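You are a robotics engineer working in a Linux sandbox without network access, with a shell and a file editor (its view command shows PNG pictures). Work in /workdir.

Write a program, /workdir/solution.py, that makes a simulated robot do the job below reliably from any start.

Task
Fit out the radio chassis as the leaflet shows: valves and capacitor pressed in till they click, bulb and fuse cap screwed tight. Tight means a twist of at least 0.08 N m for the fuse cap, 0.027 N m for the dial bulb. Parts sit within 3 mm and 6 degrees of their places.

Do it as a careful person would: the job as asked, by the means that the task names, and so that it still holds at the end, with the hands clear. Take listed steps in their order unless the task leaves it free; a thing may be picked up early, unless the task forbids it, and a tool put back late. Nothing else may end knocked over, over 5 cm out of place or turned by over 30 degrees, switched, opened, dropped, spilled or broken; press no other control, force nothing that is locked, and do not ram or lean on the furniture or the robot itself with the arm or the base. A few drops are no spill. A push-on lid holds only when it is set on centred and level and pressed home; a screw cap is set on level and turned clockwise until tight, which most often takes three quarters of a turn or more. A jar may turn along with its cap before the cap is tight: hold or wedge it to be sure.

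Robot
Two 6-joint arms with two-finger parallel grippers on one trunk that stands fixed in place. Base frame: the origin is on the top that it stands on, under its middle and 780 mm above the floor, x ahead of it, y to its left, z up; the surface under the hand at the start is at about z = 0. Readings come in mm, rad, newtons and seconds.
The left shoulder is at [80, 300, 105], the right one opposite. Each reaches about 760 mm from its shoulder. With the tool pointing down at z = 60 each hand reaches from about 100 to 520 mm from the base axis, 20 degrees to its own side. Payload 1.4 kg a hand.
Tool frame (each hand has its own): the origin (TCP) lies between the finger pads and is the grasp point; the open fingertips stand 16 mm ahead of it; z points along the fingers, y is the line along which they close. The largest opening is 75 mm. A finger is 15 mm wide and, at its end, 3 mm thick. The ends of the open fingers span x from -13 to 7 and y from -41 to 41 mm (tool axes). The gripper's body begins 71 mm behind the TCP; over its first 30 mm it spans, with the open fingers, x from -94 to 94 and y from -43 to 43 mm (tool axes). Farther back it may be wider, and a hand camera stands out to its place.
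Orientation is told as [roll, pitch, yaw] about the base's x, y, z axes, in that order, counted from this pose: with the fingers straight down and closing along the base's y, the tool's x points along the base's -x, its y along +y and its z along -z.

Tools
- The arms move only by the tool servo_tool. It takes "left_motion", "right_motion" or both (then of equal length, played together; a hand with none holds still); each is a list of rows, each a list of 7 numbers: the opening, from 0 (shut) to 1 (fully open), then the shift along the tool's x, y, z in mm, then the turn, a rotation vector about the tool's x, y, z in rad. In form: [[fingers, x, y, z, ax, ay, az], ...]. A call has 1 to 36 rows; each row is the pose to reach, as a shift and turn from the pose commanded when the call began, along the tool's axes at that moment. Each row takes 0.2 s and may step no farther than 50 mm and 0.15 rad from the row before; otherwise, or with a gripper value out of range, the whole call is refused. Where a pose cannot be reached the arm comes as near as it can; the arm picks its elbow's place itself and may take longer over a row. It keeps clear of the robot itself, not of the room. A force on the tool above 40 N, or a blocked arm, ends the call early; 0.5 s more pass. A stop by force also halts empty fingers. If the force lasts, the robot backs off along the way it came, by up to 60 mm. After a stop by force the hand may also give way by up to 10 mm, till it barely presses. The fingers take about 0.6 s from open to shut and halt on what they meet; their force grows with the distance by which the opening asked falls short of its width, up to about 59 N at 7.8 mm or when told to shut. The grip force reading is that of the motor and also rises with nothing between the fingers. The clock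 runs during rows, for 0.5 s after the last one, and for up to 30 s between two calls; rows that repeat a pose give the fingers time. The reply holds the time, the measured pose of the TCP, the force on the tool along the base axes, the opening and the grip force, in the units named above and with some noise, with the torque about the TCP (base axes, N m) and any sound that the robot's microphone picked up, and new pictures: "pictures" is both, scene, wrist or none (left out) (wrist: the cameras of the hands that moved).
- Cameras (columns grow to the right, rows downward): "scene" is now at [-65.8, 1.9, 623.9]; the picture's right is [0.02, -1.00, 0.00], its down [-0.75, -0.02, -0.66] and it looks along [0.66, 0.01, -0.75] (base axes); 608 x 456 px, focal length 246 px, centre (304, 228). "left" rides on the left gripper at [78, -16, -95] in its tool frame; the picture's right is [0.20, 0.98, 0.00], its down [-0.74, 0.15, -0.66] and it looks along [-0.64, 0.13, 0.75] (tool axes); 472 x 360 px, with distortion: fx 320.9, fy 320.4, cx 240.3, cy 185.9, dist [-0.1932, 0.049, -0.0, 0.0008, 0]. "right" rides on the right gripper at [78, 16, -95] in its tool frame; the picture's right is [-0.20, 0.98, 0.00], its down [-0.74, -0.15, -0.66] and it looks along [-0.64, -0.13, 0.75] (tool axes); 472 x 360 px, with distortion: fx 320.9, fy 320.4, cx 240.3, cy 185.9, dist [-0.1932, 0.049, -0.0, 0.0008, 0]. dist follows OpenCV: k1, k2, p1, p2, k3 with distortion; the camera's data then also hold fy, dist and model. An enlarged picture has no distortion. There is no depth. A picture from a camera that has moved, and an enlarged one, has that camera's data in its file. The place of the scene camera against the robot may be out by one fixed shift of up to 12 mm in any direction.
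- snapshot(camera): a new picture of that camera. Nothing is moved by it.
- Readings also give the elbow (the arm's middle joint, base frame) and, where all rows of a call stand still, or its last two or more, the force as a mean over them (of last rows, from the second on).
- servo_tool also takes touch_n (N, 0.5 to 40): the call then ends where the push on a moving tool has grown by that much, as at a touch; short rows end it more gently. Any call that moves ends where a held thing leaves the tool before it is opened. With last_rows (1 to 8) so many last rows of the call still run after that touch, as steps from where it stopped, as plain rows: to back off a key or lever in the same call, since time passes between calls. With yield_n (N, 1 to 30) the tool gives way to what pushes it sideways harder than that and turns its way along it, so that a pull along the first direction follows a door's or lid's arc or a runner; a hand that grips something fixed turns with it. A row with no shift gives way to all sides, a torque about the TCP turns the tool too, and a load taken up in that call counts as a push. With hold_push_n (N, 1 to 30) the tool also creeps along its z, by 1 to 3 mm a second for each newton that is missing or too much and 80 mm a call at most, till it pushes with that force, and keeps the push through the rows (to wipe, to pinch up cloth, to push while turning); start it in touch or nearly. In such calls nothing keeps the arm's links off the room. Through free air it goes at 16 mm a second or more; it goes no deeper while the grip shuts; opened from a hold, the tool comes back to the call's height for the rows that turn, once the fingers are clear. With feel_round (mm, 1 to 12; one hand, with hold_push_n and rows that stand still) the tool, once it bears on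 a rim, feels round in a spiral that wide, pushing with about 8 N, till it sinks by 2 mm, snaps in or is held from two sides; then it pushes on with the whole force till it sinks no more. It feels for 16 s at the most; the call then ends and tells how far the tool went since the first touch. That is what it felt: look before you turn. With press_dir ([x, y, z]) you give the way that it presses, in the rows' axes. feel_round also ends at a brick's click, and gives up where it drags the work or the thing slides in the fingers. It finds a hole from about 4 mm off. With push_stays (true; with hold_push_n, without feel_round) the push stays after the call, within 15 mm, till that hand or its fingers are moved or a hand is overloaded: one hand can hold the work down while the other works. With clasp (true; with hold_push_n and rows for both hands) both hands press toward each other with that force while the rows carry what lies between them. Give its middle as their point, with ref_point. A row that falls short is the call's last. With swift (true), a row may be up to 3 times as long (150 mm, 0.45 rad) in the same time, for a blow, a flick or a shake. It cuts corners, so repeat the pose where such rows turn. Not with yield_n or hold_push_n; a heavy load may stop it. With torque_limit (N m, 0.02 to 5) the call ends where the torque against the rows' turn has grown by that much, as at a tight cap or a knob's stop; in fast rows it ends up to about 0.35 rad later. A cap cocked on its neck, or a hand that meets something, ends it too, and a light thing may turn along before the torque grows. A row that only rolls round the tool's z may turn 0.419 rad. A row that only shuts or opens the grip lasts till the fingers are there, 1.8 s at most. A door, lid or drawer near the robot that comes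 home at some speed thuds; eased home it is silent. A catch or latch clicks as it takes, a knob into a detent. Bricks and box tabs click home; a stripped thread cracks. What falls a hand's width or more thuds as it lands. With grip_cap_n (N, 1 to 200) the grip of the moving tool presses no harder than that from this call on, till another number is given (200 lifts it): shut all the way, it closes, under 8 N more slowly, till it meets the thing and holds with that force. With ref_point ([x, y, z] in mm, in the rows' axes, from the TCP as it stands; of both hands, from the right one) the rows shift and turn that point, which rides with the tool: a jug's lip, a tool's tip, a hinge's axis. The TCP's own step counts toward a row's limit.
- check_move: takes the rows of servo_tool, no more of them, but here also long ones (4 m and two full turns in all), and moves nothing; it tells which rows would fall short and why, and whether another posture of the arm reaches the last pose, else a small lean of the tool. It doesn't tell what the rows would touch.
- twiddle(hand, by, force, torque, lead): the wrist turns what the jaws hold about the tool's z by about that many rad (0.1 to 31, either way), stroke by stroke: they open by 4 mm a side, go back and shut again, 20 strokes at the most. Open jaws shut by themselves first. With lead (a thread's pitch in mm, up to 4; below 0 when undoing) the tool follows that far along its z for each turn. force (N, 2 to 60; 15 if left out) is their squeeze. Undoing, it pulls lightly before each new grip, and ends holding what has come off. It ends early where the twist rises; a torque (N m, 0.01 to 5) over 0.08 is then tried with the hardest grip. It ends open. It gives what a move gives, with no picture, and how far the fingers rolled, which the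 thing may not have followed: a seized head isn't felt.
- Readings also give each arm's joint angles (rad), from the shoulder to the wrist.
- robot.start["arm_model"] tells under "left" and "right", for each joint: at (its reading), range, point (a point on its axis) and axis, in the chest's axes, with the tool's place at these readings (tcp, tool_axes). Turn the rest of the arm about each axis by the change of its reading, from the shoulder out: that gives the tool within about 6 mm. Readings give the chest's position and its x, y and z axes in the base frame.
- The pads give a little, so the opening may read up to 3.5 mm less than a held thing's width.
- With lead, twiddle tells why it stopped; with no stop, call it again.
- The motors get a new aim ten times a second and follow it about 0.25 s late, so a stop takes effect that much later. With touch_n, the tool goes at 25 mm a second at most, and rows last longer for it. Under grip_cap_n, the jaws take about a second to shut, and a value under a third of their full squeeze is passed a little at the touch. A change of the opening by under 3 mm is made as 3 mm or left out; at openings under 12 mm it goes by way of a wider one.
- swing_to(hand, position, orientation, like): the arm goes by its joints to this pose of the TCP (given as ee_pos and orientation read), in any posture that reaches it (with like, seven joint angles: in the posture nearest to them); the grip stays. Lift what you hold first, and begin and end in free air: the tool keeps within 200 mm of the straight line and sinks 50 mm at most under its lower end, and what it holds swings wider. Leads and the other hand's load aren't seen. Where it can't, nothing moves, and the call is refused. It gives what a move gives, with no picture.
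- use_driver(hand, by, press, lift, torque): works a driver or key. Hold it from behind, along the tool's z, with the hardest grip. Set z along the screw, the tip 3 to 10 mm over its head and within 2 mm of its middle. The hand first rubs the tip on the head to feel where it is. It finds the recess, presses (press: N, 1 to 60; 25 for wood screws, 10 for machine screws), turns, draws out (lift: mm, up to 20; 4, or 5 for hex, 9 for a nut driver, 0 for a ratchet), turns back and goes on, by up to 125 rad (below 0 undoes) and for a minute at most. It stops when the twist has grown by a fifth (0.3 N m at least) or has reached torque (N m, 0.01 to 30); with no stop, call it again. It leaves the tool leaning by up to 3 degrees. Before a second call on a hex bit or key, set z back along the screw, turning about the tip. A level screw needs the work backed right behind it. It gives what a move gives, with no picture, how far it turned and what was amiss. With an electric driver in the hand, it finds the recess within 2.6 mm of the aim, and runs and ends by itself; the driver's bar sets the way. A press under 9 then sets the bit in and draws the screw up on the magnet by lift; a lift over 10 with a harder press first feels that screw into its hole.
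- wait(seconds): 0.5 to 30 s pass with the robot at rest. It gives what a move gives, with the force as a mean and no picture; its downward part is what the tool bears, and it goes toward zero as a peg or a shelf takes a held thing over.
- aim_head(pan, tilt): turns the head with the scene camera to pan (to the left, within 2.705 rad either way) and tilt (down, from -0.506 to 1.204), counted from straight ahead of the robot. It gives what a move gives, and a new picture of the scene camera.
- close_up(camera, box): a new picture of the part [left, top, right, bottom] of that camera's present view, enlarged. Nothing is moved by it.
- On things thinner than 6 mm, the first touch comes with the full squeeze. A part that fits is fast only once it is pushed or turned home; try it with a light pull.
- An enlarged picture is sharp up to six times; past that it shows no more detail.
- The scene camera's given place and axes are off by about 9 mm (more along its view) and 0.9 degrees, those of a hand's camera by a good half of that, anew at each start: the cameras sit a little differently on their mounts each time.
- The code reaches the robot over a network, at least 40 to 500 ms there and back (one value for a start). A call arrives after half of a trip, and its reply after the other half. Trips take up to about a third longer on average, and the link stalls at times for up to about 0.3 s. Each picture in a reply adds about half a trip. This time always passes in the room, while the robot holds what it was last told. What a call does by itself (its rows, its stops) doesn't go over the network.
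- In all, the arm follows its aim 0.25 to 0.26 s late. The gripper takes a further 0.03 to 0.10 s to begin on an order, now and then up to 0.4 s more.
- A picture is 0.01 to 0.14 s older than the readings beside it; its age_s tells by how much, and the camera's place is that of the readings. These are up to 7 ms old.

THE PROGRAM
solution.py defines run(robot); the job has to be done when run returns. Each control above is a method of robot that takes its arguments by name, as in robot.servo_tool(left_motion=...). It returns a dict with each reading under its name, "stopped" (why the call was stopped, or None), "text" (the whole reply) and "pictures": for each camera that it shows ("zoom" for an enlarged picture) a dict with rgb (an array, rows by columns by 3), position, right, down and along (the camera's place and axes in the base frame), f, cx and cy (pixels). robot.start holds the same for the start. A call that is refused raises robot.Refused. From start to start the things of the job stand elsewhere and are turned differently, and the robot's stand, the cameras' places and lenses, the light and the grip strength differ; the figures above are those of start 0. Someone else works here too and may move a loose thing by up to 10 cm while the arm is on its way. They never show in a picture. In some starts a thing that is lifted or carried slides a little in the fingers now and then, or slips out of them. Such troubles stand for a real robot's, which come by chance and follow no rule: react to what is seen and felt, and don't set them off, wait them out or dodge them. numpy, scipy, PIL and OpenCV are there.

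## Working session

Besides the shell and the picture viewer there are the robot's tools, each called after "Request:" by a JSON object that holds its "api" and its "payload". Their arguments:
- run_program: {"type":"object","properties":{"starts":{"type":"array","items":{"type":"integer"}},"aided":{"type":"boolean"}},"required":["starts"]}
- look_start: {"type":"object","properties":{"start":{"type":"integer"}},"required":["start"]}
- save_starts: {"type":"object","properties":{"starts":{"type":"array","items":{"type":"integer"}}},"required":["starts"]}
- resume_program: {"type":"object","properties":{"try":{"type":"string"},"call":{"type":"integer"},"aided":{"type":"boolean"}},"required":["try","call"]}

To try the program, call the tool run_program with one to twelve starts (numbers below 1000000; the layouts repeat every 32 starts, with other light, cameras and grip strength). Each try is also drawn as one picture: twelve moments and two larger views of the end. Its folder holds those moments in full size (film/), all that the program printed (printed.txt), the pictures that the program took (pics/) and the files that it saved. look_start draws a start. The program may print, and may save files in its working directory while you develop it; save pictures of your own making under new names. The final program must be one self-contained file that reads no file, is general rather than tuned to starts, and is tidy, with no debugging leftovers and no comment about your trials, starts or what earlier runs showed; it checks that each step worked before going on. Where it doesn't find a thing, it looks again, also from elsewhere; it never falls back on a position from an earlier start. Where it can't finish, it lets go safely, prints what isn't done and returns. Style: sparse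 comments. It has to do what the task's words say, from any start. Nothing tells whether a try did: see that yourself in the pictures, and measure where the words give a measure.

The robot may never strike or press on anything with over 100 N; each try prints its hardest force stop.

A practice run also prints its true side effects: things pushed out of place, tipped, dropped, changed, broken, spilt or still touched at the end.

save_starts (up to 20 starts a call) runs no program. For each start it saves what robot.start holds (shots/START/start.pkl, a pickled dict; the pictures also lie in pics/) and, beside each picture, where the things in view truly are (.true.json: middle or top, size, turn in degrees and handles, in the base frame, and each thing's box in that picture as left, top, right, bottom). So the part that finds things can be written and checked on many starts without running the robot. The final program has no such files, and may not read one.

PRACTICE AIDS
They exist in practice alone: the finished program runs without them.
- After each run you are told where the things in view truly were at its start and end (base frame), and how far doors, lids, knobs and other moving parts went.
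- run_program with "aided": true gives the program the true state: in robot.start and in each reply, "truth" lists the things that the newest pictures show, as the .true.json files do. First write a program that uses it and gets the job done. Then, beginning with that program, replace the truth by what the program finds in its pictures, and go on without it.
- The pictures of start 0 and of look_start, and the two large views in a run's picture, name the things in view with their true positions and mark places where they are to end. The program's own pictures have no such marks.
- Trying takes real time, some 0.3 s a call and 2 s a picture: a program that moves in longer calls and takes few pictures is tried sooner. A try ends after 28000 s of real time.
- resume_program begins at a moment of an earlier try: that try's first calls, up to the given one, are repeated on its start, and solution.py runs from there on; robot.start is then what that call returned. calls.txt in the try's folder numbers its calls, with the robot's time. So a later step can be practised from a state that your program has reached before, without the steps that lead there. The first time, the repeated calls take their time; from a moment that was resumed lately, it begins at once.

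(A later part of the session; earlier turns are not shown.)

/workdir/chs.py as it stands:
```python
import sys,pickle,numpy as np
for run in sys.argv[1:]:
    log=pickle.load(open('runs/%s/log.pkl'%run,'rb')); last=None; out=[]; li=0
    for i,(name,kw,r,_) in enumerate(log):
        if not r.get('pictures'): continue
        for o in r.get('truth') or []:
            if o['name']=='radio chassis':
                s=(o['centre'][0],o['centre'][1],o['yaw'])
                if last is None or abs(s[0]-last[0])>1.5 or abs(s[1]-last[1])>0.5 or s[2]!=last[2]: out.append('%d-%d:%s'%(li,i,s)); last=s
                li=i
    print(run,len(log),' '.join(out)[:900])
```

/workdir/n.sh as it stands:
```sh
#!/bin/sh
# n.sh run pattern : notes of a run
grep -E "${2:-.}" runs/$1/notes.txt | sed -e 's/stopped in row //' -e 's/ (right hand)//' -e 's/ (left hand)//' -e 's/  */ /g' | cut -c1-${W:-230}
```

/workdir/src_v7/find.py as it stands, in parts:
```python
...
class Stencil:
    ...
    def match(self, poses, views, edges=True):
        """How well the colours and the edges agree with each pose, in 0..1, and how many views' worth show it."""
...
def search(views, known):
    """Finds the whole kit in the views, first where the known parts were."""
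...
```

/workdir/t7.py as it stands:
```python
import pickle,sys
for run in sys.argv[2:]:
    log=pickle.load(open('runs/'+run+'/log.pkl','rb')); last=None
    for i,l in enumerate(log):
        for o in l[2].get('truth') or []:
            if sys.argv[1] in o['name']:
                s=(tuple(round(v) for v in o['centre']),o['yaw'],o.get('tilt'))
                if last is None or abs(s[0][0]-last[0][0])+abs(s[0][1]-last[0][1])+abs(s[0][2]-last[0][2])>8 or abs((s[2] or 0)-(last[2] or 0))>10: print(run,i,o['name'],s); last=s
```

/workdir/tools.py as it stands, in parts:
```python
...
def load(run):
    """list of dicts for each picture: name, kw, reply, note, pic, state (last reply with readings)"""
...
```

```bash
cd /workdir && W=200 ./n.sh 022_start32 . | awk '$1>=700 && $1<=830' | grep -v -E "inspect|sight " | cut -c1-170; W=900 ./n.sh 022_start45 'survey'; ./py t7.py "small valve" 022_start45 | head -5
```

```text
700 EXAMINE 0.78 312 [-0.19 0.42 0.15] [0. 0.] true [ 0.5 -0.8 -0.5] -114.0 0
700 DONE screening can left
704 move screening can right level 0 cost 0.8 tilt 30 for middle
706 confirm screening can 0.78 311 flip -59.78 moved [ 0.74 -0.06 0.38] 0.36
708 at [0.53 0.29 0.29] | F [0.6, -1.1, 2.6] M [-0.03, 0.03, 0.0] o 44.6 g 0 
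711 hold 0.72 251 slid [-0.23 -0.07 -0.31] 0.29 | F [0.6, -0.2, -2.9] M [0.01, -0.05, -0.01] o 32.5 g 58 
713 hold 0.81 252 slid [ 0.03 0.04 -0.22] 0.35 | F [-0.1, 0.0, 3.0] M [0.0, 0.0, 0.02] o 32.5 g 59 
715 hold 0.78 252 slid [-0.04 -0.09 -0. ] 0.13 | F [-0.1, 0.0, 3.0] M [0.0, 0.0, 0.02] o 32.5 g 59 
715 FOOT [-2.67 -0.53 76.31] [-0.01 -0.01] true [-2.5 -0. 75.5] -162.0 1
719 hold 0.81 251 slid [0.1 0.13 0.11] 0.29 | F [2.8, 3.1, 2.0] M [-0.04, 0.01, -0.02] o 32.5 g 59 
719 FOOT [-0.46 -1.35 14.17] [0.01 0.01] true [ 0.5 -1. 13.5] -162.0 1
724 hold 0.82 251 slid [-0.02 -0.05 -0.01] 0.13 | F [-5.3, -5.0, 1.5] M [-0.01, 0.04, -0.02] o 32.5 g 59 
724 FOOT [1.13 0.56 9.25] [-0.02 -0.01] true [ 1.5 -0. 8.5] -162.0 1
728 hold 0.81 251 slid [ 0.1 0.05 -0.06] 0.09 | F [-1.9, -3.4, -1.7] M [-0.01, -0.07, 0.02] o 32.5 g 59 
728 FOOT [ 0.15 -0.16 17.6 ] [0. 0.] true [ 1.5 -0. 17.5] -162.0 0
733 hold 0.81 252 slid [-0.13 -0.05 0.09] 0.06 | F [1.4, 2.5, 6.6] M [-0.13, 0.13, 0.0] o 32.5 g 59 
733 FOOT [2.52 2.14 9.06] [-0. -0.01] true [3.5 2. 8.5] -162.0 1
737 hold 0.81 251 slid [ 0.2 -0.01 -0.08] 0.22 | F [-3.0, -3.3, -3.3] M [0.03, -0.07, -0.04] o 32.5 g 58 
737 FOOT [ 0.05 -0.84 14.28] [-0. 0.01] true [ 0.5 -0. 13.5] -162.0 1
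742 hold 0.81 251 slid [-0.1 -0.06 0.04] 0.08 | F [-4.4, -4.1, 7.7] M [-0.11, 0.11, -0.06] o 32.5 g 59 
742 FOOT [1.99 1.28 9.21] [-0.01 -0.02] true [2.5 1. 8.5] -162.0 1
746 hold 0.8 250 slid [ 0.17 -0.01 -0.12] 0.09 | F [-3.6, -4.2, -2.3] M [0.04, -0.03, 0.04] o 32.5 g 59 
746 FOOT [ 0.04 0.48 16. ] [ 0. -0.] true [ 0.5 1. 15.5] -162.0 0
751 hold 0.83 251 slid [-0.04 -0.06 0.02] 0.08 | F [-2.2, -1.8, 8.1] M [-0.08, 0.05, -0.07] o 32.5 g 59 
751 FOOT [0.45 3.56 9.34] [-0.02 -0.01] true [0.5 4. 8.5] -162.0 1
755 hold 0.8 250 slid [ 0.14 0.05 -0.05] 0.14 | F [0.3, 0.0, -0.6] M [0.02, -0.06, -0.1] o 32.5 g 59 
755 FOOT [-1.07 0.21 14.75] [0.01 0.01] true [ 0.5 1. 14.5] -162.0 0
760 hold 0.82 251 slid [ 0. 0.01 -0.01] 0.06 | F [1.1, 1.9, 7.3] M [-0.12, 0.15, -0.02] o 32.5 g 59 
760 FOOT [1.89 0.38 9.2 ] [-0.01 -0.02] true [ 2.5 -0. 8.5] -162.0 1
761 TROUBLE the screening can does not go into its socket
764 hold 0.84 251 slid [-0.2 -0. 0.1] 0.06 | F [2.2, 2.7, 1.1] M [-0.05, 0.02, 0.0] o 32.5 g 59 
767 down [-0.34 -0.58 0.68] [0.01 0. 1. ] | F [-0.5, -0.3, 5.6] M [-0.15, 0.1, 0.04] o 32.5 g 59 
808 survey 14 copper coil 0.09 [-107. -254. 37.] [0. 0. 1.]; silver coil 0.05 [-163. 418. 15.] [-0.8 0.6 0. ]; screening can 0.01 [-174. -33. 35.] [-0. 0. 1.]; screening 
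810 move screening can left level 0 cost 0.2 tilt 20 for middle
812 confirm screening can 0.71 312 flip -33.12 moved [-0.25 -0.07 1.18] 0.14
814 at [ 0.15 -0.17 0. ] | F [-1.3, 0.6, 0.3] M [0.0, 0.04, 0.03] o 45.0 g 0 
817 hold 0.76 263 slid [ 0.21 -0.22 -0.06] 0.12 | F [0.7, -0.5, -2.9] M [-0.02, -0.01, 0.0] o 32.5 g 59 
819 hold 0.8 263 slid [-0.01 0.09 0.05] 0.04 | F [-4.6, 4.3, -5.9] M [-0.1, 0.0, -0.08] o 32.5 g 59 
821 hold 0.77 263 slid [0.03 0.04 0.01] 0.08 | F [-4.6, 4.3, -5.9] M [-0.1, 0.0, -0.08] o 32.5 g 59 
821 FOOT [-0.59 1.45 74.43] [-0. -0.] true [-0.5 1. 73.5] -131.0 1
825 hold 0.76 263 slid [ 0.13 -0.26 -0.25] 0.14 | F [2.9, -2.8, 0.9] M [0.04, 0.01, 0.0] o 32.5 g 59 
825 FOOT [ 0.09 -0.76 16.93] [-0. -0.] true [ 0.5 -1. 16.5] -131.0 0
830 hold 0.68 263 slid [-0.3 0.08 0.17] 0.21 | F [4.5, -3.8, 1.7] M [-0.03, 0.05, -0.04] o 32.5 g 58 
830 FOOT [-0.66 0.72 2.3 ] [0. 0.01] true [-0.5 -0. 2.5] -132.0 0
83 survey 13 capacitor 0.12 [ 38. -390. 21.] [ 0. -1. -0.2]; red valve 0.05 [ 75. -216. 49.] [0. 0. 1.]; fuse 0.10 [ -68. -195. 27.] [ 0. -0. 1.]; bulb 0.09 [-116. -301. 18.] [1. 0.2 0. ]; large valve 0.01 [ 75. 216. 55.] [0. 0. 1.]; copper coil 0.06 [-170. -225. 14.] [-0.8 0.6 -0. ]; small valve 0.04 [-142. 269. 15.] [-0.9 -0.4 -0.2]; fuse cap 0.03 [ -57. -405. 14.] [0. 0. 1.]; small valve 0.00 [-131. 113. 15.] [-1. -0.1 -0.3]; screening can -0.02 [ 0. -216. 44.] [0. 0. 1.]; screening can -0.04 [-11. 297. 45.] [ 0. -0. 1.]; screening can -0.03 [ 0. 202. 44.] [ 0. -0. 1.]; silver coil -0.02 [168. 318. 13.] [ 1. -0.2 -0. ]
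644 survey 14 silver coil 0.05 [168. 319. 12.] [ 1. -0.1 -0. ]; copper coil 0.02 [-170. -225. 14.] [-0.8 0.6 0. ]; screening can -0.03 [ 0. -215. 44.] [0. 0. 1.]; screening can -0.04 [ -0. 202. 45.] [ 0. -0. 1.]; screening can -0.04 [-11. 296. 45.] [ 0. -0. 1.]; small valve 0.03 [-130. 414. 11.] [-0.6 -0.8 -0. ]
022_start45 0 small valve ((258, 182, 16), 151.0, 105)
022_start45 0 small valve ((249, 339, 15), 142.0, 101)
022_start45 1 small valve ((258, 182, 16), 151.0, 105)
022_start45 1 small valve ((249, 339, 15), 142.0, 101)
022_start45 2 small valve ((258, 182, 16), 151.0, 105)Traceback (most recent call last):
  File "/workdir/t7.py", line 8, in <module>
    if last is None or abs(s[0][0]-last[0][0])+abs(s[0][1]-last[0][1])+abs(s[0][2]-last[0][2])>8 or abs((s[2] or 0)-(last[2] or 0))>10: print(run,i,o['name'],s); last=s
                                                                                                                                        ~~~~~^^^^^^^^^^^^^^^^^^^
BrokenPipeError: [Errno 32] Broken pipe
```

```bash
cd /workdir && cat > t9.py <<'E'
import re,glob,sys,collections
st=collections.defaultdict(list)
for run in sorted(sum((glob.glob('runs/%s_*'%r) for r in sys.argv[1:]),[])):
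    cur=None
    for l in open(run+'/notes.txt'):
        m=re.match(r'(\d+) move (.*) (left|right) level (\d).*for (.*)',l)
        if m: cur=[m.group(2),m.group(3),m.group(5),int(m.group(1)),0,run[5:]] if m.group(4)=='0' else None
        if cur and ' FOOT ' in l: cur[4]+=1
        if cur and re.search('EXAMINE|TROUBLE',l):
            st[cur[0]].append((cur[4],'T' if 'TROUBLE' in l else '',cur[5],cur[1],cur[2])); cur=None
for k,v in st.items():
    print(k,' '.join('%d%s'%e[:2] for e in sorted(v)))
    for e in sorted(v)[-2:]: print('      ',e)
E
./py t9.py 019 022; ./py chs.py 022_start32 022_start34 022_start35 022_start36 022_start42 022_start43 022_start45 022_start46 | cut -c1-200; cat > t10.py <<'E'
import pickle,sys,glob,re,collections
for run in sorted(sum((glob.glob('runs/%s_*'%r) for r in sys.argv[1:]),[])):
    log=pickle.load(open(run+'/log.pkl','rb')); h=[]
    for i,l in enumerate(log):
        for t in (l[2].get('text') or '').splitlines():
            if t.startswith('heard'): h.append('%d:%s'%(i,t[6:40].strip()))
    print(run[5:],'; '.join(h)[:400])
E
./py t10.py 022
```

```text
bulb 3 3 3 3 3 3 3 3 3 3 3 3 3 3 4 4
       (4, '', '019_start42', 'right', 'bulb')
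       (4, '', '022_start45', 'right', 'bulb')
fuse 0T 0T 0T 0T 3 3 3 3 3 3 3 4 5 5 5 5 5 6 6 8T
       (6, '', '019_start42', 'right', 'fuse')
       (8, 'T', '019_start34', 'right', 'fuse')
fuse cap 0T 0T 0T 0T 0T 3 3 3 3 3 3 3 3 3 4 4 4 5 5 13
       (5, '', '022_start42', 'right', 'fuse')
       (13, '', '022_start43', 'right', 'fuse')
large valve 0T 0T 0T 0T 0T 4 4 4 4 4 4 4 4 4 4 4 4 5
       (4, '', '022_start46', 'left', 'large valve')
       (5, '', '019_start41', 'left', 'large valve')
capacitor 0T 0T 0T 0T 0T 0T 4 4 4 4 4 4 4 5 5 6 6 6 6
       (6, '', '019_start43', 'right', 'capacitor')
       (6, '', '022_start32', 'left', 'capacitor')
red valve 0T 0T 0T 0T 0T 4 4 4 4 4 4 4 4 4 4 4 4 4
       (4, '', '022_start45', 'right', 'red valve')
       (4, '', '022_start46', 'right', 'red valve')
small valve 0T 0T 0T 0T 0T 0T 0T 0T 0T 0T 0T 0T 0T 0T 0T 0T 4 4 4 4 4 4 4 4 4 4 4 4 4 4 4 4 4 4 4 4 4 4 4 4 4 4 4 4 4 4 4 4 4 4 4 4 5 5 5
       (5, '', '022_start35', 'right', 'right')
       (5, '', '022_start42', 'right', 'left')
screening can 0T 0T 0T 0T 0T 4 4 4 4 4 4 4 4 4 4 4 4 4 4 4 4 4 4 4 4 4 4 4 4 4 4 6 6 6 6 6 6 6 6 8 8 11T 12 12 12
       (12, '', '019_start44', 'right', 'middle')
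       (12, '', '022_start36', 'right', 'right')
copper coil 3T 4 4 4 4 4 4 4 4 4 4 4 4 5
       (4, '', '022_start46', 'right', 'copper coil')
       (5, '', '022_start36', 'right', 'copper coil')
silver coil 0T 4 4 4 4 4 4 4 4 4 4 4
       (4, '', '022_start45', 'left', 'silver coil')
       (4, '', '022_start46', 'right', 'silver coil')
022_start32 1031 0-0:(384.0, 20.0, -90.0)
022_start34 820 0-0:(384.0, -80.0, -90.0)
022_start35 874 0-0:(384.0, 20.0, -90.0)
022_start36 876 0-0:(384.0, -80.0, -90.0)
022_start42 1113 0-0:(384.0, -80.0, -90.0)
022_start43 361 0-0:(384.0, -80.0, -90.0)
022_start45 915 0-0:(384.0, 70.0, -90.0)
022_start46 872 0-0:(384.0, -80.0, -90.0)
022_start32 391:snap; 448:snap; 482:snap; 531:snap; 598:snap; 663:snap
022_start34 357:snap; 407:snap; 473:snap; 523:snap; 589:snap; 655:snap
022_start35 376:snap; 441:snap; 492:snap; 558:snap; 623:snap; 693:snap
022_start36 392:snap; 444:snap; 477:snap; 526:snap; 592:snap; 656:snap
022_start42 363:snap; 427:snap; 477:snap; 546:snap; 614:snap; 682:snap
022_start43 
022_start45 367:snap; 431:snap; 465:snap; 530:snap; 596:snap; 688:snap
022_start46 357:snap; 408:snap; 442:snap; 507:snap; 573:snap; 638:snap
```

```bash
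cd /workdir && cat > t11.py <<'E'
import re,glob,sys,collections
rows=[]
for run in sorted(sum((glob.glob('runs/%s_*'%r) for r in sys.argv[1:]),[])):
    cur=None
    for l in open(run+'/notes.txt'):
        m=re.match(r'(\d+) move (.*) (left|right) level (\d).*tilt (\S+) for (.*)',l)
        if m: cur=[run[5:],m.group(3),m.group(6),m.group(5),[]] if m.group(4)=='0' and 'can' in m.group(2) else None
        m=re.match(r'\d+ FOOT \[(.*?)\] \[(.*?)\] true \[(.*?)\] (\S+) (\S+)',l)
        if cur and m: cur[4].append(([float(v) for v in m.group(1).split()],[float(v) for v in m.group(2).split()],float(m.group(4))))
        if cur and re.search('EXAMINE|TROUBLE',l):
            if cur[4]: rows.append(cur)
            cur=None
for r in sorted(rows,key=lambda r:len(r[4])):
    f=r[4]; print(r[:4],'n',len(f),'yaw',f[-1][2],'mod15 %.0f mod22.5 %.0f mod30 %.0f'%(f[-1][2]%15,f[-1][2]%22.5,f[-1][2]%30),' '.join('(%.1f %.1f %.1f)'%tuple(e[0]) for e in f[2::2]))
E
./py t11.py 016 017 019 022
```

```text
['019_start32', 'right', 'right', '20'] n 4 yaw -49.0 mod15 11 mod22.5 18 mod30 11 (-0.5 0.0 4.7)
['019_start33', 'left', 'left', '20'] n 4 yaw 176.0 mod15 11 mod22.5 18 mod30 26 (-0.2 0.1 4.4)
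['019_start33', 'right', 'middle', '20'] n 4 yaw -132.0 mod15 3 mod22.5 3 mod30 18 (-0.8 0.0 5.3)
['019_start33', 'right', 'right', '30'] n 4 yaw -99.0 mod15 6 mod22.5 14 mod30 21 (-0.7 0.1 3.8)
['019_start41', 'left', 'left', '20'] n 4 yaw 154.0 mod15 4 mod22.5 19 mod30 4 (-0.8 -0.6 3.9)
['019_start41', 'left', 'middle', '20'] n 4 yaw 128.0 mod15 8 mod22.5 16 mod30 8 (-0.4 0.5 4.3)
['019_start43', 'left', 'left', '20'] n 4 yaw 120.0 mod15 0 mod22.5 8 mod30 0 (0.1 0.1 2.7)
['019_start43', 'right', 'middle', '20'] n 4 yaw -111.0 mod15 9 mod22.5 2 mod30 9 (-0.5 -0.8 3.2)
['019_start43', 'right', 'right', '20'] n 4 yaw -137.0 mod15 13 mod22.5 20 mod30 13 (-0.4 -0.4 4.1)
['019_start44', 'left', 'left', '20'] n 4 yaw -105.0 mod15 0 mod22.5 8 mod30 15 (-0.2 0.2 4.6)
['019_start44', 'left', 'right', '40'] n 4 yaw -90.0 mod15 0 mod22.5 0 mod30 0 (-0.3 1.3 3.5)
['019_start45', 'left', 'left', '20'] n 4 yaw 157.0 mod15 7 mod22.5 22 mod30 7 (-0.7 0.5 3.2)
['022_start32', 'left', 'left', '20'] n 4 yaw -114.0 mod15 6 mod22.5 21 mod30 6 (-0.0 -0.1 4.1)
['022_start32', 'left', 'middle', '20'] n 4 yaw -132.0 mod15 3 mod22.5 3 mod30 18 (-0.7 0.7 2.3)
['022_start32', 'right', 'right', '20'] n 4 yaw -44.0 mod15 1 mod22.5 1 mod30 16 (-0.7 -0.5 3.8)
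['022_start34', 'left', 'left', '20'] n 4 yaw -119.0 mod15 1 mod22.5 16 mod30 1 (0.3 -0.1 4.4)
['022_start34', 'right', 'middle', '20'] n 4 yaw 3.0 mod15 3 mod22.5 3 mod30 3 (-0.3 -0.1 5.7)
['022_start35', 'left', 'left', '20'] n 4 yaw -117.0 mod15 3 mod22.5 18 mod30 3 (-0.8 0.2 2.8)
['022_start35', 'left', 'middle', '20'] n 4 yaw -100.0 mod15 5 mod22.5 12 mod30 20 (-0.9 -0.2 3.7)
['022_start36', 'left', 'left', '20'] n 4 yaw 165.0 mod15 0 mod22.5 8 mod30 15 (0.0 0.2 4.5)
['022_start42', 'left', 'left', '20'] n 4 yaw -154.0 mod15 11 mod22.5 4 mod30 26 (-1.1 0.3 3.9)
['022_start42', 'right', 'middle', '20'] n 4 yaw 113.0 mod15 8 mod22.5 0 mod30 23 (-0.2 -0.6 5.2)
['022_start42', 'right', 'right', '30'] n 4 yaw -115.0 mod15 5 mod22.5 20 mod30 5 (-1.5 -0.0 3.1)
['022_start45', 'left', 'left', '20'] n 4 yaw 152.0 mod15 2 mod22.5 17 mod30 2 (-0.7 0.2 2.1)
['022_start45', 'left', 'right', '30'] n 4 yaw 97.0 mod15 7 mod22.5 7 mod30 7 (-0.4 0.9 1.4)
['022_start46', 'right', 'middle', '20'] n 4 yaw -43.0 mod15 2 mod22.5 2 mod30 17 (-0.7 -0.0 4.8)
['016_start35', 'left', 'left', '20'] n 6 yaw -112.0 mod15 8 mod22.5 0 mod30 8 (0.5 -1.6 8.8) (-0.6 0.2 -0.3)
['016_start37', 'left', 'middle', '20'] n 6 yaw 114.0 mod15 9 mod22.5 2 mod30 24 (1.4 -0.3 8.9) (-0.9 0.7 -0.1)
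['019_start32', 'left', 'left', '20'] n 6 yaw -114.0 mod15 6 mod22.5 21 mod30 6 (0.6 -3.8 9.2) (-0.3 0.6 3.8)
['019_start32', 'right', 'middle', '30'] n 6 yaw -159.0 mod15 6 mod22.5 21 mod30 21 (3.1 0.7 9.3) (-0.7 -0.1 3.9)
['019_start45', 'right', 'middle', '30'] n 6 yaw -62.0 mod15 13 mod22.5 6 mod30 28 (-1.0 0.1 7.0) (-0.2 -1.4 1.9)
['022_start34', 'right', 'right', '20'] n 6 yaw 94.0 mod15 4 mod22.5 4 mod30 4 (1.3 -0.9 9.4) (-0.9 0.5 2.7)
['022_start35', 'right', 'right', '20'] n 6 yaw 172.0 mod15 7 mod22.5 14 mod30 22 (3.0 1.0 9.3) (-0.6 0.3 4.8)
['022_start36', 'right', 'middle', '20'] n 6 yaw 55.0 mod15 10 mod22.5 10 mod30 25 (3.3 0.0 9.4) (-1.1 0.2 3.1)
['022_start45', 'right', 'middle', '30'] n 6 yaw -53.0 mod15 7 mod22.5 14 mod30 7 (1.5 0.6 9.4) (-1.5 -0.6 2.5)
['022_start46', 'left', 'left', '20'] n 6 yaw -35.0 mod15 10 mod22.5 10 mod30 25 (1.2 -2.3 8.7) (0.2 0.1 3.2)
['019_start45', 'left', 'right', '30'] n 8 yaw 96.0 mod15 6 mod22.5 6 mod30 6 (2.9 -1.8 9.0) (-0.3 -3.6 9.3) (-0.0 0.5 2.4)
['022_start46', 'right', 'right', '30'] n 8 yaw -121.0 mod15 14 mod22.5 14 mod30 29 (2.7 0.3 9.0) (2.4 2.5 9.1) (-0.6 -1.0 3.3)
['016_start38', 'right', 'right', '20'] n 10 yaw -64.0 mod15 11 mod22.5 4 mod30 26 (2.0 0.8 9.1) (1.0 -0.1 9.2) (1.4 0.8 8.9) (-0.8 -1.2 5.5)
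['022_start32', 'right', 'middle', '30'] n 11 yaw -162.0 mod15 3 mod22.5 18 mod30 18 (1.1 0.6 9.2) (2.5 2.1 9.1) (2.0 1.3 9.2) (0.5 3.6 9.3) (1.9 0.4 9.2)
['016_start39', 'right', 'right', '20'] n 12 yaw 106.0 mod15 1 mod22.5 16 mod30 16 (2.0 0.0 9.1) (1.5 0.2 9.3) (1.6 0.4 9.0) (0.8 0.3 9.0) (-0.5 0.3 -0.1)
['019_start41', 'right', 'right', '30'] n 12 yaw -169.0 mod15 11 mod22.5 11 mod30 11 (2.6 2.3 9.0) (3.8 0.3 9.4) (2.1 0.3 9.2) (3.4 1.2 9.3) (-0.8 -0.4 3.2)
['019_start44', 'right', 'middle', '30'] n 12 yaw -68.0 mod15 7 mod22.5 22 mod30 22 (2.9 0.5 9.2) (-0.1 0.3 9.1) (1.4 2.4 9.3) (3.4 1.9 9.2) (-1.1 -0.1 4.2)
['022_start36', 'right', 'right', '30'] n 12 yaw -111.0 mod15 9 mod22.5 2 mod30 9 (1.0 -0.1 8.8) (1.9 1.1 8.9) (3.1 -0.8 8.9) (3.3 0.1 9.2) (-1.4 -0.1 3.6)
['016_start40', 'left', 'left', '20'] n 14 yaw -107.0 mod15 13 mod22.5 6 mod30 13 (0.8 -1.3 8.8) (-0.2 -0.6 8.9) (0.4 -0.4 8.6) (0.3 -0.2 8.6) (0.7 -0.6 8.8) (0.0 -0.5 -0.4)
['016_start36', 'right', 'middle', '20'] n 18 yaw 51.0 mod15 6 mod22.5 6 mod30 21 (2.3 0.3 9.3) (-0.7 -1.3 9.1) (1.7 0.0 9.0) (0.8 0.1 9.1) (1.2 1.9 9.2) (-0.5 -1.4 8.8) (2.2 0.8 9.2) (-1.0 -0.6 0.1)
['016_start39', 'right', 'right', '20'] n 21 yaw 106.0 mod15 1 mod22.5 16 mod30 16 (1.9 0.4 9.0) (-0.1 -0.1 9.1) (2.2 0.2 9.0) (0.5 0.3 9.1) (1.2 1.1 9.1) (0.2 -0.4 9.2) (1.6 -0.3 9.0) (0.8 -0.1 9.1) (-0.1 -0.7 8.8) (1.6 -0.0 8.9)
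```

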